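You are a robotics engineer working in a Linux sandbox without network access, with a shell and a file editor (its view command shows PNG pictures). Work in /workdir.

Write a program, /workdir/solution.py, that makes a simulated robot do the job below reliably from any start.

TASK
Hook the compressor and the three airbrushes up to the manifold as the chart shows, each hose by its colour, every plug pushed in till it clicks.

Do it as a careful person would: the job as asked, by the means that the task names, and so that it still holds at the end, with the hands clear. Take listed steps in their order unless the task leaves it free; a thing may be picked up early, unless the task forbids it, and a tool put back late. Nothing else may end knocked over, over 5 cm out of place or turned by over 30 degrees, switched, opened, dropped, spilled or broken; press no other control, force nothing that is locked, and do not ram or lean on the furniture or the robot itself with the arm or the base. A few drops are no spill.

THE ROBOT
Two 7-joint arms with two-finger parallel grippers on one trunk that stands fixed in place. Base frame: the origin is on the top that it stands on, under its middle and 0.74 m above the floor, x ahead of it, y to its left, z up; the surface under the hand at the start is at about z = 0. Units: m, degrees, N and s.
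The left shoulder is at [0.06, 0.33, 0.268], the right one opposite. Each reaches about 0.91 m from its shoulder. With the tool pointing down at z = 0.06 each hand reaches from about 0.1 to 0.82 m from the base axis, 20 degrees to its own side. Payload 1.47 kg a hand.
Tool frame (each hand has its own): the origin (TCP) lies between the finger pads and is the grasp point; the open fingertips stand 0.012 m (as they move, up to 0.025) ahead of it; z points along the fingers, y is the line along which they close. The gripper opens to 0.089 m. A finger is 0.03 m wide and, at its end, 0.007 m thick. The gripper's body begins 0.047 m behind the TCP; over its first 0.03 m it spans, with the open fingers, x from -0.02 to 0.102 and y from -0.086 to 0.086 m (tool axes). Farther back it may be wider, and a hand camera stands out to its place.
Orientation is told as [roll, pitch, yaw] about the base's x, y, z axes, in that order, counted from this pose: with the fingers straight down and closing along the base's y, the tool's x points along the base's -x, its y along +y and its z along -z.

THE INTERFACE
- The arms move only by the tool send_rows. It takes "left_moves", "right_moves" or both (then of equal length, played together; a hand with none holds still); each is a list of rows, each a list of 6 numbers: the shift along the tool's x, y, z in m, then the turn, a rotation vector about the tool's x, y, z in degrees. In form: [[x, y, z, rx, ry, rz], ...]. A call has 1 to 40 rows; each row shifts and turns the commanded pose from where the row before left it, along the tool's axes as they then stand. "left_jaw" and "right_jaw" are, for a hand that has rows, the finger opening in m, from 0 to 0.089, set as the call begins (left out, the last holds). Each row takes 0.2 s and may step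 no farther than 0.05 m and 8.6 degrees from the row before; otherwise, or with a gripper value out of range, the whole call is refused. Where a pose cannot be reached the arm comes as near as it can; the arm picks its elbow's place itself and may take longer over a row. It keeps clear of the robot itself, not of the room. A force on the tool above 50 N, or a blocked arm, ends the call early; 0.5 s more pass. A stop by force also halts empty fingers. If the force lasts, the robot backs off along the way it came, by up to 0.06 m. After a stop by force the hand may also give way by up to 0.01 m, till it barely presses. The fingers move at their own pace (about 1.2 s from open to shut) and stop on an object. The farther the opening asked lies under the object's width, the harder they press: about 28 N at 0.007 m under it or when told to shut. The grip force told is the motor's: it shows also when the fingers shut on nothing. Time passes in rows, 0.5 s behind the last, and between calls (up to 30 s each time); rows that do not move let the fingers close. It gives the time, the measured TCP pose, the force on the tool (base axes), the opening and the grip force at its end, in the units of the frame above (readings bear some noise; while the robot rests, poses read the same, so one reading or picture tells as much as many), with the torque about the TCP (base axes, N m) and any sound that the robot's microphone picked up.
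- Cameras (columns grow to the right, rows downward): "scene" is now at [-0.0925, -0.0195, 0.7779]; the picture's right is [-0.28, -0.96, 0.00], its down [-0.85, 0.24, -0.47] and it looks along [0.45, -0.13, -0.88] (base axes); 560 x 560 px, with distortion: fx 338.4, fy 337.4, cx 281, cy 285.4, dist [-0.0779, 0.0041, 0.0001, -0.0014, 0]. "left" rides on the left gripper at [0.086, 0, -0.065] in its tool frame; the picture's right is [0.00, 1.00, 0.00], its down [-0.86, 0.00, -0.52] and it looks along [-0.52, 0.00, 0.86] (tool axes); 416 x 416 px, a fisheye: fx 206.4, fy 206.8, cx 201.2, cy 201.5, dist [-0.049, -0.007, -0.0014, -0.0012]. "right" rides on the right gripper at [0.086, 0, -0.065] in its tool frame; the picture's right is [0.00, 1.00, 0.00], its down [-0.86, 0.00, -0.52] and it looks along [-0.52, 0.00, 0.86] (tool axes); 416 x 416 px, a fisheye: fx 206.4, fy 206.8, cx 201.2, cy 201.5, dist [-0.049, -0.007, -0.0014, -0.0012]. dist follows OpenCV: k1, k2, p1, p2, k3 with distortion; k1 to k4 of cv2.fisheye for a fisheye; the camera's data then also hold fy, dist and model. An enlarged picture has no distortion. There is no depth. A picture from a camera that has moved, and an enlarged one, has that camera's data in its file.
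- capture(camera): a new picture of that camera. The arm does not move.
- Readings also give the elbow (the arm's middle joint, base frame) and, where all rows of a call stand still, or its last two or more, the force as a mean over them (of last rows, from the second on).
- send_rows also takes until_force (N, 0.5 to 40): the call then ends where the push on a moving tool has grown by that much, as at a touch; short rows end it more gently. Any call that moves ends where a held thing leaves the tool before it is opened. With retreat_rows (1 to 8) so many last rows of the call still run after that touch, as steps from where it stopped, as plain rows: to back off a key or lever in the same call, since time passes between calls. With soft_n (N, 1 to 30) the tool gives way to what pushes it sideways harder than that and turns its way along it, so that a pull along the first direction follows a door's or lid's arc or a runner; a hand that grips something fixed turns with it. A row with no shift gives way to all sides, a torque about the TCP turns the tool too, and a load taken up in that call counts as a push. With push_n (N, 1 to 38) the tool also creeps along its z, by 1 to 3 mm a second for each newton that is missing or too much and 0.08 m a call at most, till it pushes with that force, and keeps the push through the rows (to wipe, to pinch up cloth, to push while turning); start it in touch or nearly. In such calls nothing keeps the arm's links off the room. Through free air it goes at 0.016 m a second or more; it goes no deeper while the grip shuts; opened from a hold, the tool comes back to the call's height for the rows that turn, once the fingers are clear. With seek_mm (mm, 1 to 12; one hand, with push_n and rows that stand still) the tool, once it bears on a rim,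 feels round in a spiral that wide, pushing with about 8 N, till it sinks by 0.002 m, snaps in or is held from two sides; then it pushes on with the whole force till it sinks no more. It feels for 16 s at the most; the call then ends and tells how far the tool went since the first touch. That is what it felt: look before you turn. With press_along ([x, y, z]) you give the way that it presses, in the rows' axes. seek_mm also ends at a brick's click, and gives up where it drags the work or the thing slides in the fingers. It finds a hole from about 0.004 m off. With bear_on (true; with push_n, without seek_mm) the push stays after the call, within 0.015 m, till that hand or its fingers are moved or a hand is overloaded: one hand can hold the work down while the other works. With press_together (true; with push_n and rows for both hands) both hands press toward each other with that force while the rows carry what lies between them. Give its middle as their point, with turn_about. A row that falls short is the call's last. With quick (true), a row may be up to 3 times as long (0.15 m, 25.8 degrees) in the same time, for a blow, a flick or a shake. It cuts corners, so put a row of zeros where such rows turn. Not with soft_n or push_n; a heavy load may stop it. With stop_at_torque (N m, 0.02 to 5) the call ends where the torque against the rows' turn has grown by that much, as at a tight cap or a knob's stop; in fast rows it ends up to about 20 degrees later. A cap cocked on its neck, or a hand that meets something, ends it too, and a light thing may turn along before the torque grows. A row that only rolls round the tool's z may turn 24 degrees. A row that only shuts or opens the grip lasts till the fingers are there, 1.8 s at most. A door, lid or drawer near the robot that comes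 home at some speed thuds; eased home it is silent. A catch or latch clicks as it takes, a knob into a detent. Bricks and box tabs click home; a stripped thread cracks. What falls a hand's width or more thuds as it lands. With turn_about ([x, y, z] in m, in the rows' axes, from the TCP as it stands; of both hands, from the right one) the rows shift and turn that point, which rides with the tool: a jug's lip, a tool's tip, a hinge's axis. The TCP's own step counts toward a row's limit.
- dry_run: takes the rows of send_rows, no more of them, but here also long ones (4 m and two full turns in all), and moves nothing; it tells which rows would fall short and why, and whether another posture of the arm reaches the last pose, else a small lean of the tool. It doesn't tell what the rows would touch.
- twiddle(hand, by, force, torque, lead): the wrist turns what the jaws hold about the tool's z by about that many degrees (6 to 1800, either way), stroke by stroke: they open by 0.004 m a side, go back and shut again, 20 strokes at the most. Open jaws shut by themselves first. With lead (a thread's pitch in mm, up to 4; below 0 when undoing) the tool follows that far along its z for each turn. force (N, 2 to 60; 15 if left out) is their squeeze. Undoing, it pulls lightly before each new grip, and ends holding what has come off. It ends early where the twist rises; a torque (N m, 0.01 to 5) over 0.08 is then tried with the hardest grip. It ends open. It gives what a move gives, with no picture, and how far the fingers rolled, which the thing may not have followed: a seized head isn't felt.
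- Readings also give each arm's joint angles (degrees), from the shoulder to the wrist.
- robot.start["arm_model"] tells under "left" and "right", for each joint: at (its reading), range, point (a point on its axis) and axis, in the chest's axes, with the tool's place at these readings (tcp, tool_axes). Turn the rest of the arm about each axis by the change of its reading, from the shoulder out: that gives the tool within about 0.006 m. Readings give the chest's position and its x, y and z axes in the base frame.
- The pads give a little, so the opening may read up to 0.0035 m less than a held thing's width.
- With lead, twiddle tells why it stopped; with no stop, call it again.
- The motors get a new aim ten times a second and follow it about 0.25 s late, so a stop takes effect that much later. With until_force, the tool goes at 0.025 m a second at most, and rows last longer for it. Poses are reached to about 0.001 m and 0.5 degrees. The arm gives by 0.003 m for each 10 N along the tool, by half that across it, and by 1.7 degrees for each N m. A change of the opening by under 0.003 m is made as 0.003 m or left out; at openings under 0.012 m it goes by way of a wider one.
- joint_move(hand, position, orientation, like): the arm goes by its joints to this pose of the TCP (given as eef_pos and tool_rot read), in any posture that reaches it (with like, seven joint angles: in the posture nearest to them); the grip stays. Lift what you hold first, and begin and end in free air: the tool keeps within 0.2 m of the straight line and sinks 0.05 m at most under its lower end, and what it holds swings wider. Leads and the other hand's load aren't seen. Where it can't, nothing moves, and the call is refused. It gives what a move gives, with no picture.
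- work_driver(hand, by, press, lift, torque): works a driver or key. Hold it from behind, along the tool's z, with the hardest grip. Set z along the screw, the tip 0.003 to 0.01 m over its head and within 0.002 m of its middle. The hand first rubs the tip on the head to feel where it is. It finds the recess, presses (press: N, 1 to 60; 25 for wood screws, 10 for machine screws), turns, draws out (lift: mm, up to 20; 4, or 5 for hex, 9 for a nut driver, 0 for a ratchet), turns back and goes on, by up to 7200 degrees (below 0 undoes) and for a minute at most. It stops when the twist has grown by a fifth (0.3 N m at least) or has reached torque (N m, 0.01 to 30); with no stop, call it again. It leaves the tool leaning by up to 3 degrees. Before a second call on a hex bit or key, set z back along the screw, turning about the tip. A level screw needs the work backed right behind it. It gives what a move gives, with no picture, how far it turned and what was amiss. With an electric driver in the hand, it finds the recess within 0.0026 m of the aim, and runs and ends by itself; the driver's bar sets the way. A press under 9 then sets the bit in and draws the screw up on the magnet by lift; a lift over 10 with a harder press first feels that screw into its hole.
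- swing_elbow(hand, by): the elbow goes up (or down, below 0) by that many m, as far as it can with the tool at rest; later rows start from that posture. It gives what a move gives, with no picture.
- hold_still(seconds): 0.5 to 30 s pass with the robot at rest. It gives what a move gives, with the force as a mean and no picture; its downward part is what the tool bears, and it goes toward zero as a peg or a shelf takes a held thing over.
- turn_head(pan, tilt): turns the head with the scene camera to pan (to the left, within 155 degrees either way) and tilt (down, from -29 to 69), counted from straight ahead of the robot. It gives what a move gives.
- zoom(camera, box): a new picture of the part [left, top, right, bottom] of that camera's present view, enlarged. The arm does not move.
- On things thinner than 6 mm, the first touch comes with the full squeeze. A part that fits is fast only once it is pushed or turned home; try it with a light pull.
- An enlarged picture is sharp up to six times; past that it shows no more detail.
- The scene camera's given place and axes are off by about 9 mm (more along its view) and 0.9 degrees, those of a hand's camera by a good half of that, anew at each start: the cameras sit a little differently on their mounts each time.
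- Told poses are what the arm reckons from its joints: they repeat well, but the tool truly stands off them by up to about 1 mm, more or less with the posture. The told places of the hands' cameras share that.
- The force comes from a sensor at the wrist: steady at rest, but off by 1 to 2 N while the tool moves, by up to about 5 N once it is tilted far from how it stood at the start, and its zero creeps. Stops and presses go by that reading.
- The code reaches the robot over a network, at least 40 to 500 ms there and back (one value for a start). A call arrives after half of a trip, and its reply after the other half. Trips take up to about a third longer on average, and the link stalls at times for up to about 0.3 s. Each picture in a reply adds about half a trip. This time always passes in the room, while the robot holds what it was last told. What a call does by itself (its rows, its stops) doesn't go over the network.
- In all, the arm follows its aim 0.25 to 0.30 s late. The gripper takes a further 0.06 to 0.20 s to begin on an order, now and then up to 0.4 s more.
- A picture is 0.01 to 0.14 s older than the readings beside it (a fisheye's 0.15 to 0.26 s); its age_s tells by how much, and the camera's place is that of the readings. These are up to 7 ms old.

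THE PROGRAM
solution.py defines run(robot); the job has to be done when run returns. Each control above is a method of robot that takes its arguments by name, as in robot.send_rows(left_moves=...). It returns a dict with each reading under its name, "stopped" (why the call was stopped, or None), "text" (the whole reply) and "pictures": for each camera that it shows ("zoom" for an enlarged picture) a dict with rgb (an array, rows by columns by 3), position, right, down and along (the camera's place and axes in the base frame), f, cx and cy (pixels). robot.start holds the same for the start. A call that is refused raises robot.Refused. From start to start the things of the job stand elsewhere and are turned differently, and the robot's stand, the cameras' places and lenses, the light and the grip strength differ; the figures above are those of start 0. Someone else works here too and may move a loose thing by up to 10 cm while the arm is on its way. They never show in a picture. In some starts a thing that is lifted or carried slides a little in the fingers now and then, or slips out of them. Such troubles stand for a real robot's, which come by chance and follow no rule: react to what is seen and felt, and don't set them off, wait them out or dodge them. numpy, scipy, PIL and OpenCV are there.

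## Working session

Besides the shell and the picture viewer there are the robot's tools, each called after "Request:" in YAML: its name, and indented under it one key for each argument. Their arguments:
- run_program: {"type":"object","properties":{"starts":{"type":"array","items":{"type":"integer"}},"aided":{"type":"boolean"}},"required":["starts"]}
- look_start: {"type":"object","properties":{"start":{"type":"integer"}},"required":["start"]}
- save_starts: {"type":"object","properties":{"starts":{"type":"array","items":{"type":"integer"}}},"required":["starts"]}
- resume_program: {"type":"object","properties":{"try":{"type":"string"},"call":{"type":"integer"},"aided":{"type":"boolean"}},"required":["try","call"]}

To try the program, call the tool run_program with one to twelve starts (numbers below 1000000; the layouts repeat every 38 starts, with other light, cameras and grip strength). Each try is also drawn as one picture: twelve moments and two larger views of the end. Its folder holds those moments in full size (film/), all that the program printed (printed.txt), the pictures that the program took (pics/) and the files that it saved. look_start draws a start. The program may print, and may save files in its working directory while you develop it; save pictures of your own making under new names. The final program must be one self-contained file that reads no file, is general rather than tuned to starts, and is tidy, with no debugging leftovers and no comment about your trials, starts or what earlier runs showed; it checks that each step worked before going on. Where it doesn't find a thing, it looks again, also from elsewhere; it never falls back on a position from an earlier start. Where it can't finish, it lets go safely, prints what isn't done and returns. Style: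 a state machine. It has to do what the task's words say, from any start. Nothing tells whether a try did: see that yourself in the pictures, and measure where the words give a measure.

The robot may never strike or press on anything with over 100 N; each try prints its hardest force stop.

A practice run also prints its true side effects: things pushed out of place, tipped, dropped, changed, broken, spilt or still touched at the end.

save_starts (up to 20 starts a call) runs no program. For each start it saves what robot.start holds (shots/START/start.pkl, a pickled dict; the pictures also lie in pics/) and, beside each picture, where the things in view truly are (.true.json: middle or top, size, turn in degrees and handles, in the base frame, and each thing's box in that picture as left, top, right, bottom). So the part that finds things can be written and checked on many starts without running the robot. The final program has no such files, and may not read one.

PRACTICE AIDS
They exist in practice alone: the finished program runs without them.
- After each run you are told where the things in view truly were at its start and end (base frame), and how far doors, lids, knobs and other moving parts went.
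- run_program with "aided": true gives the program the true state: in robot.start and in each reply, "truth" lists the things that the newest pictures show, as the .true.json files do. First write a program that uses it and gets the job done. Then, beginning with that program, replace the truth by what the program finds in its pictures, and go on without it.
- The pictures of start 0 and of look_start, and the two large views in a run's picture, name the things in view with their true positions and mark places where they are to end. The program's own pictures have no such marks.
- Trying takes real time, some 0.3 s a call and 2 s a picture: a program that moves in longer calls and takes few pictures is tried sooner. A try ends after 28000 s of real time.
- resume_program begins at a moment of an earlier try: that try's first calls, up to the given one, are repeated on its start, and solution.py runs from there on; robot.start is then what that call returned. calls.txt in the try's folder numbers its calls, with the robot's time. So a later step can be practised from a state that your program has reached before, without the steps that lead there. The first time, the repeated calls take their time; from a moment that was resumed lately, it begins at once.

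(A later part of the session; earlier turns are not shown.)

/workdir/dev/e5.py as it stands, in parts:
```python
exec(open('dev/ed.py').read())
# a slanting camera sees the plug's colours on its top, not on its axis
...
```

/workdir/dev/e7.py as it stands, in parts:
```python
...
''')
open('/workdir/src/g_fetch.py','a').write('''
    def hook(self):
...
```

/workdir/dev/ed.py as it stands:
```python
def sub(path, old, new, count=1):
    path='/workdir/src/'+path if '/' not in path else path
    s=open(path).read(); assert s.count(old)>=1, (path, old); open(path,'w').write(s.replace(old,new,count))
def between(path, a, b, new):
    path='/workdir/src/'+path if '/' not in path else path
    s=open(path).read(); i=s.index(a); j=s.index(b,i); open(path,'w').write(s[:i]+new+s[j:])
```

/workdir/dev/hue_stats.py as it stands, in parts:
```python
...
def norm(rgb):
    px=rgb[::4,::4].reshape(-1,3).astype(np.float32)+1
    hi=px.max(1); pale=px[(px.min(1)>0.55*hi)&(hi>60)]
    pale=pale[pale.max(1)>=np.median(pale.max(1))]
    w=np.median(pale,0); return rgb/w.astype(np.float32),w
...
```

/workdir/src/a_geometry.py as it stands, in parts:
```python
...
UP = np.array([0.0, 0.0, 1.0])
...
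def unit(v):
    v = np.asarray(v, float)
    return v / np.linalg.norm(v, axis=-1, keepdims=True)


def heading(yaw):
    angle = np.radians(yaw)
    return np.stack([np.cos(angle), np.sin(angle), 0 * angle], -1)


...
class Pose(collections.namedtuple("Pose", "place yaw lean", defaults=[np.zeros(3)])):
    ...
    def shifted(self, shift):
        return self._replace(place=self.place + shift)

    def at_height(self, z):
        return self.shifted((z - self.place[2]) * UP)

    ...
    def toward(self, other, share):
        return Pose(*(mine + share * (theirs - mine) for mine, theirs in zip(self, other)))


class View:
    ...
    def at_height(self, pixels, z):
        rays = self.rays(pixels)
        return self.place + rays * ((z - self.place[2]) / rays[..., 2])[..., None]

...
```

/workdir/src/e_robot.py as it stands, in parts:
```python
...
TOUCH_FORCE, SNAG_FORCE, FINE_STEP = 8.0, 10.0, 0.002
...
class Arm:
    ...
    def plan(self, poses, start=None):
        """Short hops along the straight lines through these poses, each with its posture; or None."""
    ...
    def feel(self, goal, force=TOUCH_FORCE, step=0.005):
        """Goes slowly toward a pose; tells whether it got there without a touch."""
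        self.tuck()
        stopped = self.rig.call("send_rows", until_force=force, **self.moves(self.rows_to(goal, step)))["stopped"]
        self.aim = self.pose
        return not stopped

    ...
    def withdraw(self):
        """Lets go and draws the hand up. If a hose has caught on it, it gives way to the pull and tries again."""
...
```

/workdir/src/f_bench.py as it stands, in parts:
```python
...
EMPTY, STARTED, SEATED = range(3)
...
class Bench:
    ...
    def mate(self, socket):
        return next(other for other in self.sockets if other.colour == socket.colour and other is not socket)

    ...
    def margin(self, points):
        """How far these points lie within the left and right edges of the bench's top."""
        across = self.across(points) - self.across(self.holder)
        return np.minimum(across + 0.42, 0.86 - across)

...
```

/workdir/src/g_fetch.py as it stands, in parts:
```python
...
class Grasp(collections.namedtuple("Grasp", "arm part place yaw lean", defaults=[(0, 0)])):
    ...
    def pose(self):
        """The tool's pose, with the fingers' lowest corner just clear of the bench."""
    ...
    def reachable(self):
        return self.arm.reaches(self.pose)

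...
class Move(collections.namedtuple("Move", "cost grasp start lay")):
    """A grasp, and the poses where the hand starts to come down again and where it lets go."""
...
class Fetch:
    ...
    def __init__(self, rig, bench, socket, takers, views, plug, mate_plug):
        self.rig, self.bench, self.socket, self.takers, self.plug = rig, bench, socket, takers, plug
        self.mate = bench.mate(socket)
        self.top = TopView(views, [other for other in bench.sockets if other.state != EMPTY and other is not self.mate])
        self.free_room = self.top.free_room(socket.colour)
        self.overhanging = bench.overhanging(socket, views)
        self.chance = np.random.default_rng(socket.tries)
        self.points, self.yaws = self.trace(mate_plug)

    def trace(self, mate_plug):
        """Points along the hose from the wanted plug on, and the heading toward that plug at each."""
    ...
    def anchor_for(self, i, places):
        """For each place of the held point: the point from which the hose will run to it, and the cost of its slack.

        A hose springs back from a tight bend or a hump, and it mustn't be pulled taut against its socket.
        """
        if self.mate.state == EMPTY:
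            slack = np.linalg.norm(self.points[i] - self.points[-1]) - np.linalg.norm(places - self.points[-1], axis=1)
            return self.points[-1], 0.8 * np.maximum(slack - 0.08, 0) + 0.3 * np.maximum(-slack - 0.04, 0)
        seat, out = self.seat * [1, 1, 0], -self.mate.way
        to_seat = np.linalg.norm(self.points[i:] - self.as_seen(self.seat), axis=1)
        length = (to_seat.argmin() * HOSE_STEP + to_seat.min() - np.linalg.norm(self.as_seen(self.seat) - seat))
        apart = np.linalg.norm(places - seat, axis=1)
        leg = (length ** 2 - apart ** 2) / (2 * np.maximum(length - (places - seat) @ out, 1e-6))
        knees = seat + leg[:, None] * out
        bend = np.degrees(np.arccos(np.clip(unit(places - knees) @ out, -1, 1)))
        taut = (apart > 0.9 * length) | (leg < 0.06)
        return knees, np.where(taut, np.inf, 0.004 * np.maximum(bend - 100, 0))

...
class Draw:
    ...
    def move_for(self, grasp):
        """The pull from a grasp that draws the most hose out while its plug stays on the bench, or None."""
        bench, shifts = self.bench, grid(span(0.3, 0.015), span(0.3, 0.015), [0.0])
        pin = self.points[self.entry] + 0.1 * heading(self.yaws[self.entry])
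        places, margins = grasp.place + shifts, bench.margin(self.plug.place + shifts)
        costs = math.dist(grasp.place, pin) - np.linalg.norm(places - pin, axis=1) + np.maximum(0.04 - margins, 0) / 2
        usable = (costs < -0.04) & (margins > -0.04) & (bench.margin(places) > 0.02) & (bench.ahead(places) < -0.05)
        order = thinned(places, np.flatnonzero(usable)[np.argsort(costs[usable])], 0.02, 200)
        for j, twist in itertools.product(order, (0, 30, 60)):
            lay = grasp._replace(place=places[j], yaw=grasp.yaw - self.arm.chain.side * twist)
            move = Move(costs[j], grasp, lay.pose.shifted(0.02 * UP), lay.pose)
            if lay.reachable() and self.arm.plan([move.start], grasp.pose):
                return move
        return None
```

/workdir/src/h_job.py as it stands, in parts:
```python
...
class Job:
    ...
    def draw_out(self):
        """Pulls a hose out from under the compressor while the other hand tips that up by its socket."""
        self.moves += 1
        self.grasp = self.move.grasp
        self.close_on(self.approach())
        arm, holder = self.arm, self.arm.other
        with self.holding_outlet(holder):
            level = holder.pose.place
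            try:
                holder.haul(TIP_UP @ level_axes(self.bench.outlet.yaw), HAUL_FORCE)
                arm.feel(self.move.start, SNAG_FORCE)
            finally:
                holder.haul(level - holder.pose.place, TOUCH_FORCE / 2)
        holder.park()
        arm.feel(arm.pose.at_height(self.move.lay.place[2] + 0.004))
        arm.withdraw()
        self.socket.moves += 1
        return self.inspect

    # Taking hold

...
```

```bash
cd /workdir && ls runs | tail -12; for r in 053_start63 053_start101; do echo == $r; grep -n -i -m14 -E "draw|fetch|move" runs/$r/log.txt | cut -c1-260; done; cat dev/t25c.py; cat dev/replay.py; grep -n "HOSE_STEP" src/d_plugs.py | head -3; sed -n 1,80p src/a_geometry.py
```

```text
047_start23
047_start25
048_start25
049_start25
050_start25
051_start25
052_start25
053_start101
053_start50
053_start51
053_start61
053_start63
== 053_start63
1:  draw left plug lean(-15, 0) at [0.464 0.208] 271 to [0.245 0.419]
4:  no draw
5:  fetch manifold IN unseen: left hose lean(0, 0) at [0.389 0.14 ] -38 to [0.209 0.035] -94 h0.10 c0.25 over0 t162
6:fetch: the left arm finds no way
7:  no draw
8:  fetch manifold IN unseen: left hose lean(0, 0) at [0.331 0.194] 131 to [0.166 0.074] 79 h0.10 c0.25 over0 t172
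9:  fetch manifold IN [ 0.314 -0.024] -27: left hose lean(0, 0) at [0.209 0.033] 158 to [0.209 0.048] 90 h0.10 c0.11 over0 t234
13:  fetch port 3 [0.284 0.024] 97: right hose lean(0, 0) at [ 0.297 -0.284] -90 to [ 0.342 -0.479] -119 h0.10 c0.46 over1 t365
14:  fetch port 3 [ 0.29  -0.178] 113: right hose lean(0, 0) at [ 0.311 -0.23 ] -74 to [ 0.221 -0.125] -86 h0.10 c0.15 over0 t420
15:fetch: there is no room for the fingers
16:  fetch port 3 [ 0.29  -0.178] 113: right hose lean(0, 0) at [ 0.351 -0.431] -95 to [ 0.306 -0.506] -99 h0.10 c0.45 over0 t448
17:  fetch port 3 [ 0.306 -0.243] 97: right hose lean(0, -15) at [ 0.311 -0.331] -91 to [ 0.206 -0.197] -85 h0.10 c0.14 over0 t493
21:  fetch port 2 [0.294 0.107] 90: right hose lean(0, 0) at [ 0.303 -0.029] -81 to [ 0.228 -0.149] -62 h0.10 c0.30 over2 t630
25:  fetch port 1 [0.268 0.026] 91: right hose lean(0, 0) at [ 0.271 -0.03 ] -89 to [ 0.211 -0.12 ] -84 h0.10 c0.11 over3 t770
== 053_start101
1:  draw left plug lean(0, -18) at [0.468 0.217] 271 to [0.211 0.411]
4:  fetch manifold IN [0.393 0.108] -40: left hose lean(0, 0) at [0.312 0.172] 156 to [0.312 0.307] 133 h0.10 c0.20 over0 t176
6:  no move for manifold IN unseen
7:  fetch port 3 [0.283 0.026] 95: right hose lean(0, 0) at [ 0.302 -0.108] -74 to [ 0.227 -0.168] -80 h0.10 c0.16 over0 t231
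8:fetch: there is no room for the fingers
9:  no move for manifold IN unseen
10:  fetch port 3 [0.283 0.026] 95: right hose lean(0, 0) at [ 0.307 -0.424] -98 to [ 0.322 -0.469] -98 h0.10 c0.54 over0 t266
11:  no move for manifold IN unseen
12:  fetch port 3 [ 0.283 -0.018] 98: right hose lean(0, 0) at [ 0.307 -0.279] -89 to [ 0.307 -0.354] -87 h0.10 c0.39 over0 t315
13:  no move for manifold IN unseen
14:  fetch port 3 [ 0.297 -0.093] 92: right hose lean(0, -15) at [ 0.3  -0.26] -88 to [ 0.375 -0.261] -95 h0.10 c0.31 over0 t365
15:  no move for manifold IN unseen
17:  no move for manifold IN unseen
18:  fetch port 3 [ 0.337 -0.097] 107: right hose lean(0, 0) at [ 0.36  -0.181] -260 to [ 0.225 -0.121] -261 h0.10 c-0.02 over0 t454
exec(open('dev/replay.py').read())
np.set_printoptions(precision=3)
job=from_run('050_start25',25,(.468,-.405)); b=job.bench; d,fs=pics_of('050_start25')
V=lambda n: View(load_pic(d,'%03d_zoom.json'%n)).moved(*job.rig.correction)
n=146
b.outlet.mouth,b.outlet.yaw=find_compressor(V(n)); job.rig.boxes=b.boxes(); print(b.outlet.mouth,b.outlet.yaw, find_compressor(V(221)))
job.views,job.plugs=[],[]; job.add_views([V(n+i) for i in (1,2,3)])
job.socket=b.fixed[0]
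dr=job.draws()[0]; print(dr.plug.place,dr.entry,dr.points[dr.entry])
outlet=b.outlet; arm=job.left
holder = Box(outlet.mouth, outlet.yaw, (-0.11, 0.02), (-0.05, 0.05), (0.05, 0.4))
pin=dr.points[dr.entry]+0.1*heading(dr.yaws[dr.entry]); print('pin',pin)
with job.rig.among(job.rig.boxes+[holder]):
  for i in range(dr.entry,6,-4):
    for flip in (0,180):
      g=next(filter(Grasp.reachable,(Grasp(arm,HOSE,dr.points[i],arm.natural_yaw(dr.yaws[i]+flip),l) for l in HOSE.leans)),None)
      if not g: continue
      res=[]
      for p in grid(np.arange(.1,.36,.04),np.arange(-.1,.45,.04),[.004]):
        gain=math.dist(p,pin)-math.dist(g.place,pin)
        if gain>.04:
          for tw in (0,30,60,90,-30):
            lay=g._replace(place=p,yaw=g.yaw-tw)
            if lay.reachable() and arm.plan([lay.pose.shifted(.02*UP)],g.pose): res.append((round(gain,3),p[:2].round(2).tolist(),tw,round(float(b.margin(dr.plug.place+p-g.place)),2))); break
      print(i,g.place,round(g.yaw),g.lean,sorted(res,reverse=True)[:5])
  for i in range(dr.entry,0,-3):
    out=[]
    for flip in (0,180):
      g=Grasp(arm,HOSE,dr.points[i],arm.natural_yaw(dr.yaws[i]+flip))
      for q in (g.pose,g.pose.drawn_back(LOOK_RISE)):
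        ps=arm.chain.postures(q.place,q.yaw,q.axes)
        out.append('h%.3f sl%s'%(least_gap(job.rig.boxes,gripper_balls(q.place,q.axes,.03)),ps and round(max(arm.chain.slack(j) for _,j in ps))))
    print(i,dr.points[i],round(dr.yaws[i]),out)
# rebuilds a Job from a run's pictures by replaying calibrate/survey/inspect against the saved pictures
exec(open('dev/kin.py').read())
import json
def pics_of(run):
    d='runs/%s/pics/'%run
    fs=sorted((f for f in os.listdir(d) if f.endswith('.json') and 'true' not in f),key=lambda f:int(f.split('_')[0]))
    return d,fs
def load_pic(d,f):
    j=json.load(open(d+f)); j['rgb']=cv2.imread(d+f.replace('json','png'))[:,:,::-1].copy(); return j
def from_run(run,k,B):
    d,fs=pics_of(run)
    r=R(); r.start=start(k); job=Job(r); rig=job.rig
    scenes=[i for i,f in enumerate(fs) if 'scene' in f]
    rig.scene=View(load_pic(d,fs[scenes[1]])); tiles=[View(load_pic(d,f)) for f in fs[scenes[1]+1:scenes[1]+5]]
    tm=np.array([[B[0]-.043,B[1]+x,.055] for x in (.39,.33,.27,.21)]); ta=np.array([[B[0]-.043,B[1]+x,.093] for x in (.085,0,-.085)])
    seen=np.r_[find_row(tiles,4,PORT_HEIGHT,PORT_PITCH),find_row(tiles,3,BRUSH_HEIGHT,BRUSH_PITCH)]
    rig.correction=camera_correction(tiles[0].place,seen,np.r_[tm,ta])
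    V=lambda i: View(load_pic(d,fs[i])).moved(*rig.correction)
    chart=read_chart(V(scenes[2]-1),(tm[-1]+ta[0])/2,0.)
    job.bench=b=Bench(tm,ta,chart[0],[PINK,BLUE,TEAL],chart[1])
    b.outlet=Socket('compressor',*find_compressor(V(scenes[2]+1)),BLACK,'left',1); rig.boxes=b.boxes()
    for h in rig.arms: put(rig,h,PARKS[h])
    job.views,job.plugs=[],[]; job.add_views([V(scenes[2]+i) for i in (2,3,4)])
    return job
16:HOSE_HEIGHT, HOSE_STEP = 0.004, 0.008
166:    for step in range(round(0.75 / HOSE_STEP)):
168:        ways = HOSE_STEP * heading(yaws)
"""Hooks a compressor and three airbrushes up to a manifold, as the chart on the bench shows."""
import collections
import contextlib
import copy
import functools
import itertools
import math

import cv2
import numpy as np
from scipy import ndimage
from scipy.optimize import least_squares
from scipy.spatial.transform import Rotation

HANDS = ("left", "right")
UP = np.array([0.0, 0.0, 1.0])
TOOL_DOWN = np.diag([-1.0, 1.0, -1.0])
ELBOW_RANGE = (20.0, 174.0)


# ---------------------------------------------------------------- geometry

def unit(v):
    v = np.asarray(v, float)
    return v / np.linalg.norm(v, axis=-1, keepdims=True)


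def heading(yaw):
    angle = np.radians(yaw)
    return np.stack([np.cos(angle), np.sin(angle), 0 * angle], -1)


def yaw_of(v):
    return math.degrees(math.atan2(v[1], v[0]))


def wrap(angle, middle=0.0):
    return (angle - middle + 180.0) % 360.0 - 180.0 + middle


def level_axes(yaw):
    """Rows: the heading, the way to its left, and up."""
    return np.array([heading(yaw), heading(yaw + 90), UP])


def turn(vector):
    """Matrix of a rotation vector given in radians."""
    return cv2.Rodrigues(np.asarray(vector, float))[0]


def tool_axes(roll=0.0, pitch=0.0, yaw=0.0):
    return Rotation.from_euler("xyz", [roll, pitch, yaw], degrees=True).as_matrix() @ TOOL_DOWN


def tool_angles(axes):
    return Rotation.from_matrix(axes @ TOOL_DOWN).as_euler("xyz", degrees=True)


class Pose(collections.namedtuple("Pose", "place yaw lean", defaults=[np.zeros(3)])):
    """A tool pose: the fingers point down at a yaw that counts whole turns, then lean by a rotation vector."""

    @property
    def axes(self):
        return turn(np.radians(self.lean)) @ tool_axes(yaw=self.yaw)

    def shifted(self, shift):
        return self._replace(place=self.place + shift)

    def at_height(self, z):
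        return self.shifted((z - self.place[2]) * UP)

    def drawn_back(self, by):
        return self.shifted(-by * self.axes[:, 2])

    def drawn_up(self, z):
        """Drawn back along the fingers till it is at least so high."""
        return self.drawn_back(max(z - self.place[2], 0) / -self.axes[2, 2])

    def drawn_aside(self, by):
        """Drawn back on the level, the way that the hand leans."""
```

```bash
cd /workdir && cat > /tmp/e.py <<'EOF'
exec(open('dev/ed.py').read())
sub('src/g_fetch.py','''        A hose springs back from a tight bend or a hump, and it mustn't be pulled taut against its socket.
        """
        if self.mate.state == EMPTY:
            slack = np.linalg.norm(self.points[i] - self.points[-1]) - np.linalg.norm(places - self.points[-1], axis=1)
            return self.points[-1], 0.8 * np.maximum(slack - 0.08, 0) + 0.3 * np.maximum(-slack - 0.04, 0)
''','''        A hose springs back from a tight bend or a hump. It mustn't be pulled taut against its socket, nor may its
        loose end be pushed off the bench.
        """
        if self.mate.state == EMPTY:
            end = self.points[-1]
            slack = np.linalg.norm(self.points[i] - end) - np.linalg.norm(places - end, axis=1)
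            falls = (slack > 0.01) & (self.bench.margin(end + slack[:, None] * unit(end - places + 1e-9)) < 0.08)
            return end, np.where(falls, np.inf, 0.8 * np.maximum(slack - 0.08, 0) + 0.3 * np.maximum(-slack - 0.04, 0))
''')
sub('src/g_fetch.py','''        """The pull from a grasp that draws the most hose out while its plug stays on the bench, or None."""''',
'''        """The pull from a grasp that draws the most hose out while its plug stays on the bench, or None.

        The hand rises at the end of the pull, which draws out more still.
        """''')
sub('src/g_fetch.py','''            move = Move(costs[j], grasp, lay.pose.shifted(0.02 * UP), lay.pose)
            if lay.reachable() and self.arm.plan([move.start], grasp.pose):
                return move
        return None
''','''            low = lay.pose.shifted(0.02 * UP)
            if lay.reachable() and self.arm.plan([low], grasp.pose):
                tops = (low.at_height(z) for z in (0.24, 0.2, 0.15, 0.1))
                return Move(costs[j], grasp, next((top for top in tops if self.arm.plan([top], low)), low), low)
        return None
''')
sub('src/h_job.py','''                arm.feel(self.move.start, SNAG_FORCE)
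''','''                if arm.feel(self.move.lay, SNAG_FORCE):
                    arm.feel(self.move.start, SNAG_FORCE)
''')
sub('src/h_job.py','''        arm.feel(arm.pose.at_height(self.move.lay.place[2] + 0.004))
        arm.withdraw()
        self.socket.moves += 1
        return self.inspect

    # Taking hold''','''        arm.feel(arm.pose.toward(self.grasp.pose, 0.2).at_height(self.grasp.pose.place[2] + 0.004))
        arm.withdraw()
        self.socket.moves += 1
        return self.inspect

    # Taking hold''')
EOF
python3 /tmp/e.py; cat dev/debug.py; cat build.sh; cat dev/t_pin.py; sed -n 80,100p src/a_geometry.py
```

```text
_print = print
def print(*a):
    line = ' '.join(map(str, a))
    open('log.txt', 'a').write(line + '\n')
    if line.startswith(('Not done', 'All plugs')): _print(line)

_call = Rig.call
def _logged(self, control, **a):
    r = _call(self, control, **a)
    if (r.get('stopped') and ('as much as was asked' not in r['stopped'] or a.get('until_force') == SNAG_FORCE)) or ('heard' in r['text'] and 'heard: snap' not in r['text']):
        print('   [%s %.0f] %s %s' % (control, r['clock'], (r.get('stopped') or '')[:110], [l for l in r['text'].splitlines() if 'heard' in l]))
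    return r
Rig.call = _logged

_best = Fetch.best
def _best_logged(self):
    m = _best(self); p = self.plug
    at = '%s %.0f' % (p.place[:2].round(3), p.yaw) if p else 'unseen'
    if not m: print('  no move for', self.socket.name, at); return m
    g = m.grasp
    print('  fetch %s %s: %s %s lean%s at %s %.0f to %s %.0f h%.2f c%.2f over%d t%.0f' % (self.socket.name, at, g.arm.hand, 'plug' if g.part is PLUG else 'hose', g.lean, g.place[:2].round(3), g.yaw, m.lay.place[:2].round(3), m.lay.yaw, m.start.place[2], m.cost, len(self.overhanging), self.rig.readings['clock']))
    return m
Fetch.best = _best_logged

_press, _nudge, _L = Job.press, Arm.nudge, []
def _press_logged(self, limit):
    log = []
    def nudge(arm, shift):
        _nudge(arm, shift); log.append("%.1f/%.0f,%.0f,%.0f" % (self.depth() * 1000, *(level_axes(self.socket.yaw) @ -arm.load)))
    Arm.nudge = nudge
    try: return _press(self, limit)
    finally: Arm.nudge = _nudge; print("    push", *log, self.rig.heard)
Job.press = _press_logged

_haul = Arm.haul
def _haul_logged(self, shift, force):
    log = []; p0 = self.pose.place
    def nudge(arm, s):
        _nudge(arm, s); log.append("%s/%s" % (((arm.pose.place - p0) * 1000).round().astype(int), arm.load.round().astype(int)))
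    old = Arm.nudge; Arm.nudge = nudge
    try: return _haul(self, shift, force)
    finally: Arm.nudge = old; print("    haul", self.hand, round(self.opening, 4), *log)
Arm.haul = _haul_logged
_dm = Draw.best
def _dm_logged(*a):
    m = _dm(*a)
    if m: g = m.grasp; print('  draw %s %s lean%s at %s %.0f to %s' % (g.arm.hand, 'plug' if g.part is PLUG else 'hose', g.lean, g.place[:2].round(3), g.yaw, m.lay.place[:2].round(3)))
    else: print('  no draw')
    return m
Draw.best = _dm_logged
#!/bin/bash
cd /workdir; cat src/[a-z]_*.py "$@" > solution.py; python3 -m py_compile solution.py
exec(open('dev/replay.py').read())
import glob,time
np.set_printoptions(precision=3)
seen=set()
for d in sorted(glob.glob('runs/0[2-4]*'),reverse=True):
    run=os.path.basename(d); k=int(run.split('start')[1]); lay=k%38
    if lay in seen or k>25 and not os.path.exists('shots/%d'%k): continue
    try:
        t=json.load(open('shots/%d/pics/000_scene.true.json'%k))['things']
        B=[x for x in t if x['name']=='blue airbrush'][0]['centre']
        job=from_run(run,k,B)
    except Exception as e: print(run,'skip',repr(e)[:50]); continue
    seen.add(lay); out=[]
    for p in job.plugs:
        pts,yaws=trace_hose(TopView(job.views,[]),p.colour,p.place,p.yaw+180)
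        dd=job.bench.compressor.distances(pts+0.06*heading(yaws)+0.05*UP)[:45]
        if dd.min()<0.01: out.append('%s %s n%d min%.3f@%d'%(NAMES[p.colour],p.place[:2],len(pts),dd.min(),dd.argmin()))
    print(run,len(job.plugs),out)
print(sorted(seen))
        """Drawn back on the level, the way that the hand leans."""
        return self.shifted(-by * unit(self.axes[:, 2] * [1, 1, 0]))

    def toward(self, other, share):
        return Pose(*(mine + share * (theirs - mine) for mine, theirs in zip(self, other)))


class View:
    """A picture with the camera that took it."""

    def __init__(self, picture):
        self.rgb = picture.get("rgb")
        self.place = np.array(picture["position"], float)
        u, _, vt = np.linalg.svd(np.array([picture["right"], picture["down"], picture["along"]], float).T)
        self.axes = u @ vt
        self.focal = np.array([picture["f"], picture.get("fy", picture["f"])], float)
        self.centre = np.array([picture["cx"], picture["cy"]], float)
        self.model = picture.get("model")
        self.dist = np.array(picture.get("dist", ()), float)
```

```bash
cd /workdir && cat > /tmp/e.py <<'EOF'
exec(open('dev/ed.py').read())
sub('src/g_fetch.py','''            falls = (slack > 0.01) & (self.bench.margin(end + slack[:, None] * unit(end - places + 1e-9)) < 0.08)
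''','''            falls = (slack > 0.01) & (self.bench.margin(self.far_plug + slack[:, None] * unit(end - places + 1e-9)) < 0)
''')
sub('src/g_fetch.py','''        self.points, self.yaws = self.trace(mate_plug)
''','''        self.points, self.yaws = self.trace(mate_plug)
        self.far_plug = mate_plug.place if mate_plug else self.points[-1] - 0.12 * heading(self.yaws[-1])
''')
EOF
python3 /tmp/e.py; sed -n 150,190p src/d_plugs.py; ./build.sh dev/debug.py; cat dev/kin.py | head -40; ls shots
```

```text
        taken = ndimage.uniform_filter(np.delete(self.paint[..., :BRASS], without, 2).max(2), 3) > 0.4
        distances = np.float32(ndimage.distance_transform_edt(~taken) * self.PIXEL)
        return lambda points: sample(distances, self.project(points))


def hose_likeness(view, colour, points, yaws):
    """How much a line of this colour and of a hose's width runs through each point at its heading."""
    middle, left, right = (view.shows(points + by * heading(yaws + 90), colour) for by in (0, 0.0075, -0.0075))
    return middle * (1 - 0.85 * np.maximum(left, right))


def trace_hose(view, colour, start, yaw):
    """Follows a hose from a point on; gives points along it, a step apart, and its heading at each."""
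    bends = span(16, 4)
    paths, scores = np.array([[np.r_[start[:2], HOSE_HEIGHT, yaw]]]), np.zeros(1)
    best, top = paths[0], 0.0
    for step in range(round(0.75 / HOSE_STEP)):
        yaws = paths[:, -1, 3:] + bends
        ways = HOSE_STEP * heading(yaws)
        seen = sum(hose_likeness(view, colour, paths[:, -1:, :3] + share * ways, yaws) for share in (0.5, 1.0)) / 2
        totals = (scores[:, None] + seen - 0.25 - 0.001 * bends ** 2).ravel()
        ends = np.dstack([paths[:, -1:, :3] + ways, yaws]).reshape(-1, 4)
        order = np.argsort(-totals)
        distinct = np.unique(np.round(ends[order] / [0.002, 0.002, 1, 8]), axis=0, return_index=True)[1]
        kept = order[np.sort(distinct)[:80]]
        paths, scores = np.concatenate([paths[kept // len(bends)], ends[kept, None]], 1), totals[kept]
        if scores[0] > top or step == 0:
            best, top = paths[0], scores[0]
        elif scores[0] < top - 2.0:
            break
    return best[:, :3], best[:, 3]


def find_hose(view, colour, near, yaw, reach):
    """The point and heading of the hose that passes within reach of a point, and how like one it looks."""
    across, yaws = grid(span(reach, 0.0005), yaw + span(40, 2)).T
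    points = near * [1, 1, 0] + HOSE_HEIGHT * UP + across[:, None] * heading(yaw + 90)
    ways = heading(yaws)
    likeness = np.mean([hose_likeness(view, colour, points + by * ways, yaws) for by in span(0.018, 0.003)], 0)
    close = (np.abs(across - across[likeness.argmax()]) < 0.004) * np.maximum(likeness - 0.9 * likeness.max(), 1e-9)
    return np.average(points, 0, close), float(np.average(yaws, 0, close)), float(likeness.max())
exec(open('dev/mock.py').read())
LOG=[]
def _goto(self,pose,near=None):
    near=self.joints if near is None else near
    c=[j for _,j in self.chain.postures(pose.place,pose.yaw,pose.axes) if self.chain.slack(j)>0]
    if not c: LOG.append('UNREACHED %s'%pose.place); return
    put(self.rig,self.hand,pose,min(c,key=lambda j:np.abs(j-near).max()),self.opening)
def _feel(self,goal,force=8,step=0): 
    _goto(self,goal); LOG.append('%s>%s'%(self.hand[0],goal.place.round(2))); return force!=5
def _act(self,control,**a):
    if control=='joint_move':
        self.rig.readings.update({self.hand+'_eef_pos':a['position'],self.hand+'_tool_rot':a['orientation'],self.hand+'_joint angles':a['like']}); LOG.append('%s=%s'%(self.hand[0],np.round(a['position'],2)))
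def _jaw(self,o): self.shut=o==0; self.rig.readings[self.hand+'_width']=o or getattr(self,'thing',1e-4)
Arm.feel=_feel; Arm.act=_act; Arm.jaw=_jaw; Arm.nudge=lambda self,s: np.zeros(3); Arm.relax=Arm.settle=lambda self: None
DEBUG_DRIFT=lambda *a: None
def layout(job,seed):
    r=np.random.default_rng(seed); b=job.bench; IN=b.fixed[0].mouth
    yaw=r.uniform(-36,36); c=IN+[r.uniform(.07,min(.2,.66-IN[0])),r.uniform(.092,.195),0]
    b.outlet.mouth=c-.095*heading(yaw); b.outlet.yaw=yaw; job.rig.boxes=b.boxes()
0
1
10
11
12
13
14
15
16
17
18
19
2
20
21
22
23
24
25
3
4
5
6
7
8
9
```

Request:
run_program:
  starts: [63,101,139,177]

```text
start 63: the program ran to its end; ended at 1205 s after 757 calls; force stops 0; side effects: none; picture: runs/054_start63/film.png
truly, at the start (base frame, m): black airbrush hose middle [0.482, 0.001, 0.004]; black hose plug middle [0.465, 0.223, 0.007], turned 3.0 degrees; black hose plug middle [0.491, -0.221, 0.007], turned -2.0 degrees; pink airbrush hose middle [0.322, -0.187, 0.006]; pink hose plug middle [0.324, 0.107, 0.007], turned -8.0 degrees; pink hose plug middle [0.397, -0.469, 0.007], turned 27.0 degrees; blue airbrush hose middle [0.301, -0.274, 0.004]; blue hose plug middle [0.284, 0.023, 0.007], turned 6.0 degrees; blue hose plug middle [0.301, -0.572, 0.007], turned 0.0 degrees; teal airbrush hose middle [0.268, -0.318, 0.003]; teal hose plug middle [0.268, 0.025, 0.007], turned 2.0 degrees; teal hose plug middle [0.264, -0.661, 0.007], turned -1.0 degrees; blue airbrush middle [0.468, -0.405, 0.103], turned -90.0 degrees; teal airbrush middle [0.468, -0.49, 0.103], turned -90.0 degrees; pink airbrush middle [0.468, -0.32, 0.103], turned -90.0 degrees; bench compressor middle [0.488, 0.084, 0.061], turned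 -118.0 degrees
truly, at the end (base frame, m): black airbrush hose middle [0.3, 0.078, 0.031]; black hose plug middle [0.4, 0.138, 0.055], turned -120.0 degrees; black hose plug middle [0.414, -0.015, 0.055], turned 92.0 degrees; pink airbrush hose middle [0.273, -0.259, 0.042]; pink hose plug middle [0.414, -0.135, 0.055], turned -88.0 degrees; pink hose plug middle [0.414, -0.32, 0.093], turned 91.0 degrees; blue airbrush hose middle [0.267, -0.297, 0.04]; blue hose plug middle [0.414, -0.195, 0.055], turned -88.0 degrees; blue hose plug middle [0.413, -0.405, 0.093], turned -105.0 degrees; teal airbrush hose middle [0.269, -0.283, 0.035]; teal hose plug middle [0.414, -0.075, 0.055], turned -88.0 degrees; teal hose plug middle [0.414, -0.49, 0.093], turned 90.0 degrees; teal airbrush middle [0.468, -0.49, 0.103], turned -90.0 degrees; blue airbrush middle [0.468, -0.405, 0.103], turned -90.0 degrees; pink airbrush middle [0.468, -0.32, 0.103], turned -90.0 degrees; hook-up chart middle [0.627, -0.265, 0.188], turned -86.0 degrees
All plugs have clicked in.

start 101: the program ran to its end; ended at 1814 s after 979 calls; force stops 0; side effects: none; picture: runs/054_start101/film.png
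truly, at the start (base frame, m): black hose plug middle [0.465, 0.223, 0.007], turned 3.0 degrees; black hose plug middle [0.491, -0.221, 0.007], turned -2.0 degrees; pink airbrush hose middle [0.322, -0.187, 0.006]; pink hose plug middle [0.324, 0.107, 0.007], turned -8.0 degrees; pink hose plug middle [0.397, -0.469, 0.007], turned 27.0 degrees; blue airbrush hose middle [0.301, -0.274, 0.004]; blue hose plug middle [0.284, 0.023, 0.007], turned 6.0 degrees; blue hose plug middle [0.301, -0.572, 0.007], turned 0.0 degrees; teal airbrush hose middle [0.268, -0.318, 0.003]; teal hose plug middle [0.268, 0.025, 0.007], turned 2.0 degrees; teal hose plug middle [0.264, -0.661, 0.007], turned -1.0 degrees; teal airbrush middle [0.468, -0.49, 0.103], turned -90.0 degrees; bench compressor middle [0.488, 0.084, 0.061], turned -118.0 degrees; blue airbrush middle [0.468, -0.405, 0.103], turned -90.0 degrees; pink airbrush middle [0.468, -0.32, 0.103], turned -90.0 degrees; hook-up chart middle [0.627, -0.265, 0.188], turned -86.0 degrees
truly, at the end (base frame, m): black airbrush hose middle [0.303, 0.049, 0.044]; black hose plug middle [0.398, 0.131, 0.055], turned 64.0 degrees; black hose plug middle [0.414, -0.015, 0.055], turned 89.0 degrees; pink airbrush hose middle [0.274, -0.25, 0.036]; pink hose plug middle [0.414, -0.135, 0.055], turned -90.0 degrees; pink hose plug middle [0.414, -0.32, 0.093], turned -89.0 degrees; blue airbrush hose middle [0.269, -0.303, 0.042]; blue hose plug middle [0.414, -0.195, 0.055], turned -90.0 degrees; blue hose plug middle [0.414, -0.405, 0.093], turned -89.0 degrees; teal airbrush hose middle [0.298, -0.249, 0.052]; teal hose plug middle [0.414, -0.074, 0.055], turned -92.0 degrees; teal hose plug middle [0.414, -0.49, 0.093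], turned 89.0 degrees; teal airbrush middle [0.468, -0.49, 0.103], turned -90.0 degrees; blue airbrush middle [0.468, -0.405, 0.103], turned -90.0 degrees; pink airbrush middle [0.468, -0.32, 0.103], turned -90.0 degrees; hook-up chart middle [0.627, -0.265, 0.188], turned -86.0 degrees
All plugs have clicked in.

start 139: the program ran to its end; ended at 810 s after 660 calls; force stops 0; side effects: none; picture: runs/054_start139/film.png
truly, at the start (base frame, m): black hose plug middle [0.465, 0.223, 0.007], turned 3.0 degrees; black hose plug middle [0.491, -0.221, 0.007], turned -2.0 degrees; pink airbrush hose middle [0.322, -0.187, 0.006]; pink hose plug middle [0.324, 0.107, 0.007], turned -8.0 degrees; pink hose plug middle [0.397, -0.469, 0.007], turned 27.0 degrees; blue airbrush hose middle [0.301, -0.274, 0.004]; blue hose plug middle [0.284, 0.023, 0.007], turned 6.0 degrees; blue hose plug middle [0.3, -0.572, 0.007], turned 0.0 degrees; teal airbrush hose middle [0.268, -0.318, 0.003]; teal hose plug middle [0.268, 0.025, 0.007], turned 2.0 degrees; teal hose plug middle [0.264, -0.661, 0.007], turned -1.0 degrees; blue airbrush middle [0.468, -0.405, 0.103], turned -90.0 degrees; teal airbrush middle [0.468, -0.49, 0.103], turned -90.0 degrees; pink airbrush middle [0.468, -0.32, 0.103], turned -90.0 degrees; bench compressor middle [0.488, 0.084, 0.061], turned -118.0 degrees; hook-up chart middle [0.627, -0.265, 0.188], turned -86.0 degrees
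truly, at the end (base frame, m): black hose plug middle [0.465, 0.223, 0.007], turned 3.0 degrees; black hose plug middle [0.491, -0.221, 0.007], turned -2.0 degrees; pink airbrush hose middle [0.322, -0.187, 0.006]; pink hose plug middle [0.324, 0.107, 0.007], turned -8.0 degrees; pink hose plug middle [0.397, -0.469, 0.007], turned 27.0 degrees; blue airbrush hose middle [0.301, -0.274, 0.004]; blue hose plug middle [0.284, 0.023, 0.007], turned 6.0 degrees; blue hose plug middle [0.3, -0.572, 0.007], turned 0.0 degrees; teal airbrush hose middle [0.268, -0.318, 0.003]; teal hose plug middle [0.268, 0.025, 0.007], turned 2.0 degrees; teal hose plug middle [0.264, -0.661, 0.007], turned -1.0 degrees; teal airbrush middle [0.468, -0.49, 0.103], turned -90.0 degrees; blue airbrush middle [0.468, -0.405, 0.103], turned -90.0 degrees; pink airbrush middle [0.468, -0.32, 0.103], turned -90.0 degrees; hook-up chart middle [0.627, -0.265, 0.188], turned -86.0 degrees; bench compressor middle [0.488, 0.084, 0.061], turned -118.0 degrees
Not done: the sockets weren't all found, so no hose is hooked up.

start 177: the program ran to its end; ended at 1464 s after 1053 calls; force stops 0; side effects: none; picture: runs/054_start177/film.png
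truly, at the start (base frame, m): black hose plug middle [0.465, 0.223, 0.007], turned 3.0 degrees; black hose plug middle [0.491, -0.221, 0.007], turned -2.0 degrees; pink airbrush hose middle [0.322, -0.187, 0.006]; pink hose plug middle [0.324, 0.107, 0.007], turned -8.0 degrees; pink hose plug middle [0.397, -0.469, 0.007], turned 27.0 degrees; blue airbrush hose middle [0.301, -0.274, 0.004]; blue hose plug middle [0.284, 0.023, 0.007], turned 6.0 degrees; blue hose plug middle [0.3, -0.572, 0.007], turned 0.0 degrees; teal airbrush hose middle [0.268, -0.318, 0.003]; teal hose plug middle [0.268, 0.025, 0.007], turned 2.0 degrees; teal hose plug middle [0.264, -0.661, 0.007], turned -1.0 degrees; bench compressor middle [0.488, 0.084, 0.061], turned -118.0 degrees; teal airbrush middle [0.468, -0.49, 0.103], turned -90.0 degrees; blue airbrush middle [0.468, -0.405, 0.103], turned -90.0 degrees; pink airbrush middle [0.468, -0.32, 0.103], turned -90.0 degrees; hook-up chart middle [0.627, -0.265, 0.188], turned -86.0 degrees
truly, at the end (base frame, m): black airbrush hose middle [0.301, 0.072, 0.029]; black hose plug middle [0.404, 0.129, 0.055], turned -107.0 degrees; black hose plug middle [0.413, -0.015, 0.055], turned 90.0 degrees; pink airbrush hose middle [0.272, -0.255, 0.038]; pink hose plug middle [0.414, -0.135, 0.055], turned -88.0 degrees; pink hose plug middle [0.414, -0.32, 0.093], turned 92.0 degrees; blue airbrush hose middle [0.272, -0.299, 0.039]; blue hose plug middle [0.414, -0.195, 0.055], turned 92.0 degrees; blue hose plug middle [0.414, -0.405, 0.093], turned 89.0 degrees; teal airbrush hose middle [0.268, -0.281, 0.04]; teal hose plug middle [0.414, -0.075, 0.055], turned -88.0 degrees; teal hose plug middle [0.414, -0.49, 0.093],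 turned 91.0 degrees; teal airbrush middle [0.468, -0.49, 0.103], turned -90.0 degrees; blue airbrush middle [0.468, -0.405, 0.103], turned -90.0 degrees; pink airbrush middle [0.468, -0.32, 0.103], turned -90.0 degrees; hook-up chart middle [0.627, -0.265, 0.188], turned -86.0 degrees
All plugs have clicked in.
```

```bash
cd /workdir; sort runs/054_start139/log.txt | uniq -c | sort -rn | head; head -8 runs/054_start139/log.txt; ls runs/054_start139/pics | head -40; for r in 63 101 177; do echo == $r; grep -v -E "^    (push|haul)" runs/054_start$r/log.txt | cut -c1-170 | head -60; done
```

```text
     50 calibrate: the right camera doesn't see its fingers
      1 Not done: the sockets weren't all found, so no hose is hooked up.
calibrate: the right camera doesn't see its fingers
calibrate: the right camera doesn't see its fingers
calibrate: the right camera doesn't see its fingers
calibrate: the right camera doesn't see its fingers
calibrate: the right camera doesn't see its fingers
calibrate: the right camera doesn't see its fingers
calibrate: the right camera doesn't see its fingers
calibrate: the right camera doesn't see its fingers
000_left.json
000_left.png
000_right.json
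000_right.png
000_scene.json
000_scene.png
006_zoom.json
006_zoom.png
017_zoom.json
017_zoom.png
019_zoom.json
019_zoom.png
023_zoom.json
023_zoom.png
028_zoom.json
028_zoom.png
032_zoom.json
032_zoom.png
035_zoom.json
035_zoom.png
038_zoom.json
038_zoom.png
043_zoom.json
043_zoom.png
048_zoom.json
048_zoom.png
050_zoom.json
050_zoom.png
054_zoom.json
054_zoom.png
059_zoom.json
059_zoom.png
063_zoom.json
063_zoom.png
066_zoom.json
066_zoom.png
069_zoom.json
069_zoom.png
074_zoom.json
074_zoom.png
== 63
  draw left plug lean(-15, 0) at [0.463 0.208] 271 to [0.245 0.418]
  fetch manifold IN [0.406 0.11 ] -50: left hose lean(0, 0) at [0.346 0.195] 130 to [0.181 0.06 ] 103 h0.10 c0.20 over0 t181
manifold IN: the black plug is in
  fetch port 3 [0.282 0.024] 94: right hose lean(0, 0) at [ 0.29  -0.032] -85 to [ 0.215 -0.122] -79 h0.10 c0.11 over1 t317
port 3: the blue plug is in
  fetch port 2 [0.322 0.106] 82: right hose lean(0, 0) at [ 0.313 -0.03 ] -90 to [ 0.238 -0.15 ] -64 h0.10 c0.31 over2 t457
port 2: the pink plug is in
pick: the fingers don't get down to the bench
  fetch port 1 [0.258 0.024] 97: right hose lean(0, 0) at [ 0.268 -0.047] -86 to [ 0.253 -0.122] -89 h0.10 c0.08 over2 t633
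port 1: the teal plug is in
  fetch compressor [0.22  0.304] 88: left hose lean(0, -15) at [0.222 0.232] 95 to [0.327 0.233] 83 h0.10 c0.12 over0 t756
compressor: the black plug is in
  fetch pink airbrush [ 0.449 -0.544] -40: right hose lean(0, 0) at [ 0.384 -0.485] -40 to [ 0.339 -0.485] -80 h0.10 c0.14 over1 t959
pink airbrush: the pink plug is in
blue airbrush: the blue plug is in
teal airbrush: the teal plug is in
All plugs have clicked in.
== 101
  draw left plug lean(0, -18) at [0.468 0.216] 271 to [0.211 0.41 ]
  fetch manifold IN [0.395 0.108] -41: left hose lean(0, 0) at [0.307 0.163] 160 to [0.217 0.133] 88 h0.10 c0.21 over0 t176
manifold IN: the black plug is in
  fetch port 3 [0.283 0.025] 99: right hose lean(0, 0) at [ 0.291 -0.03 ] -83 to [ 0.216 -0.12 ] -80 h0.10 c0.11 over1 t314
fetch: there is no room for the fingers
  fetch port 3 [0.283 0.025] 99: right hose lean(0, 0) at [ 0.291 -0.03 ] -82 to [ 0.186 -0.12 ] -76 h0.10 c0.26 over1 t350
fetch: there is no room for the fingers
  fetch port 3 [0.283 0.025] 98: right hose lean(0, 0) at [ 0.291 -0.031] -83 to [ 0.216 -0.121] -79 h0.10 c0.40 over1 t385
fetch: there is no room for the fingers
  fetch port 3 [0.283 0.025] 99: right hose lean(0, -15) at [ 0.292 -0.046] -85 to [ 0.217 -0.152] -79 h0.10 c0.64 over1 t420
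fetch: there is no room for the fingers
  fetch port 3 [0.283 0.025] 99: right hose lean(0, 0) at [ 0.303 -0.109] -75 to [ 0.213 -0.139] -79 h0.10 c0.03 over0 t459
fetch: there is no room for the fingers
  fetch port 3 [0.283 0.025] 99: right hose lean(0, 0) at [ 0.294 -0.298] -266 to [ 0.294 -0.358] -268 h0.10 c0.34 over0 t493
  fetch port 2 [0.324 0.112] 82: right hose lean(0, 0) at [ 0.313 -0.024] -88 to [ 0.238 -0.144] -64 h0.10 c0.33 over1 t554
port 2: the pink plug is in
  no move for port 1 [0.267 0.029] 90
pick: the fingers don't get down to the bench
  no move for port 1 [0.264 0.028] 92
pick: the fingers don't get down to the bench
  no move for port 1 [0.262 0.028] 96
pick: the fingers don't get down to the bench
  fetch port 1 unseen: right hose lean(0, -15) at [ 0.263 -0.6  ] -94 to [ 0.323 -0.316] -100 h0.10 c1.29 over2 t824
port 1: the teal plug is in
  fetch compressor [0.146 0.2  ] 93: left plug lean(0, -18) at [0.146 0.189] 93 to [0.327 0.281] 80 h0.10 c0.15 over0 t964
compressor: the black plug is in
  fetch port 3 unseen: right hose lean(0, 0) at [ 0.282 -0.128] -88 to [ 0.237 -0.158] -84 h0.10 c0.10 over0 t1178
port 3: the blue plug is in
  fetch pink airbrush [ 0.42  -0.552] -37: right hose lean(0, 0) at [ 0.364 -0.506] -41 to [ 0.349 -0.521] -83 h0.10 c0.13 over1 t1314
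pink airbrush: the pink plug is in
blue airbrush: the blue plug is in
pick: there is no room for the fingers
  fetch teal airbrush [ 0.317 -0.368] -41: right hose lean(0, -15) at [ 0.147 -0.13 ] -72 to [ 0.193 -0.1  ] -19 h0.10 c0.94 over0 t1532
pick: the fingers don't get down to the bench
  fetch teal airbrush [ 0.319 -0.347] -45: right hose lean(0, 28) at [ 0.235 -0.263] -46 to [ 0.235 -0.429] -85 h0.10 c0.20 over1 t1629
  no move for teal airbrush [ 0.311 -0.368] 21
  fetch teal airbrush unseen: right hose lean(0, -28) at [ 0.147 -0.214] -79 to [ 0.282 -0.273] -77 h0.10 c0.53 over0 t1684
teal airbrush: the teal plug is in
All plugs have clicked in.
== 177
  draw left plug lean(-15, 0) at [0.464 0.209] 272 to [0.26  0.419]
  no move for manifold IN unseen
  fetch port 3 [0.284 0.022] 97: right hose lean(0, 0) at [ 0.291 -0.034] -85 to [ 0.216 -0.049] -80 h0.10 c0.10 over0 t173
fetch: there is no room for the fingers
  no move for manifold IN unseen
  fetch port 3 [0.284 0.022] 97: right hose lean(0, 0) at [ 0.291 -0.034] -85 to [ 0.216 -0.079] -80 h0.10 c0.25 over0 t208
fetch: there is no room for the fingers
  no move for manifold IN unseen
  fetch port 3 [0.284 0.022] 97: right hose lean(0, 0) at [ 0.297 -0.302] -85 to [ 0.297 -0.347] -89 h0.10 c0.43 over0 t240
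  no move for manifold IN unseen
  fetch port 3 [ 0.286 -0.022] 90: right hose lean(0, -15) at [ 0.289 -0.333] -90 to [ 0.348 -0.483] -116 h0.10 c0.45 over0 t287
  no move for manifold IN unseen
  fetch port 3 [ 0.32  -0.177] 107: right hose lean(0, 0) at [ 0.335 -0.231] -77 to [ 0.215 -0.156] -84 h0.10 c0.01 over0 t339
  no move for manifold IN unseen
port 3: the blue plug is in
  no move for manifold IN unseen
port 2: the pink plug is in
  no move for manifold IN unseen
port 1: the teal plug is in
  no move for manifold IN unseen
  no move for compressor [0.437 0.125] 54
  fetch pink airbrush [ 0.406 -0.49 ] -40: right hose lean(0, 0) at [ 0.364 -0.453] -41 to [ 0.334 -0.498] -77 h0.10 c0.13 over0 t628
  no move for manifold IN unseen
  no move for compressor [0.435 0.125] 49
pink airbrush: the pink plug is in
  no move for manifold IN unseen
  no move for compressor [0.435 0.125] 48
  fetch blue airbrush [ 0.292 -0.645] -69: right hose lean(0, 15) at [ 0.226 -0.49 ] -70 to [ 0.345 -0.445] -73 h0.10 c0.24 over0 t746
fetch: there is no room for the fingers
  no move for manifold IN unseen
  no move for compressor [0.435 0.125] 48
  fetch blue airbrush [ 0.292 -0.644] -70: right hose lean(0, -28) at [ 0.225 -0.284] -112 to [ 0.211 -0.268] -127 h0.10 c0.77 over0 t772
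   [send_rows 801] stopped in row 5 (right hand): the force on the tool changed by as much as was asked; the commanded pose now l []
fetch: the right hand was held up on its way, or lost its load
  no move for manifold IN unseen
  no move for compressor [0.435 0.125] 49
  fetch blue airbrush [ 0.266 -0.601] -61: right hose lean(0, 28) at [ 0.189 -0.434] -77 to [ 0.339 -0.42 ] -69 h0.10 c0.33 over0 t834
  no move for manifold IN unseen
  no move for compressor [0.435 0.125] 49
blue airbrush: the blue plug is in
  no move for manifold IN unseen
  no move for compressor [0.436 0.126] 54
teal airbrush: the teal plug is in
  no move for manifold IN unseen
  no move for compressor [0.435 0.125] 49
  no move for manifold IN unseen
  no move for compressor [0.435 0.125] 49
choose: no plug or hose can be taken
  no move for manifold IN unseen
  no move for compressor [0.435 0.125] 48
  no move for manifold IN unseen
  no move for compressor [0.435 0.125] 48
choose: no plug or hose can be taken
  no move for manifold IN unseen
  no move for compressor [0.435 0.125] 49
  no move for manifold IN unseen
  no move for compressor [0.435 0.125] 49
choose: no plug or hose can be taken
  no move for manifold IN unseen
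  no move for compressor [0.435 0.125] 49
```

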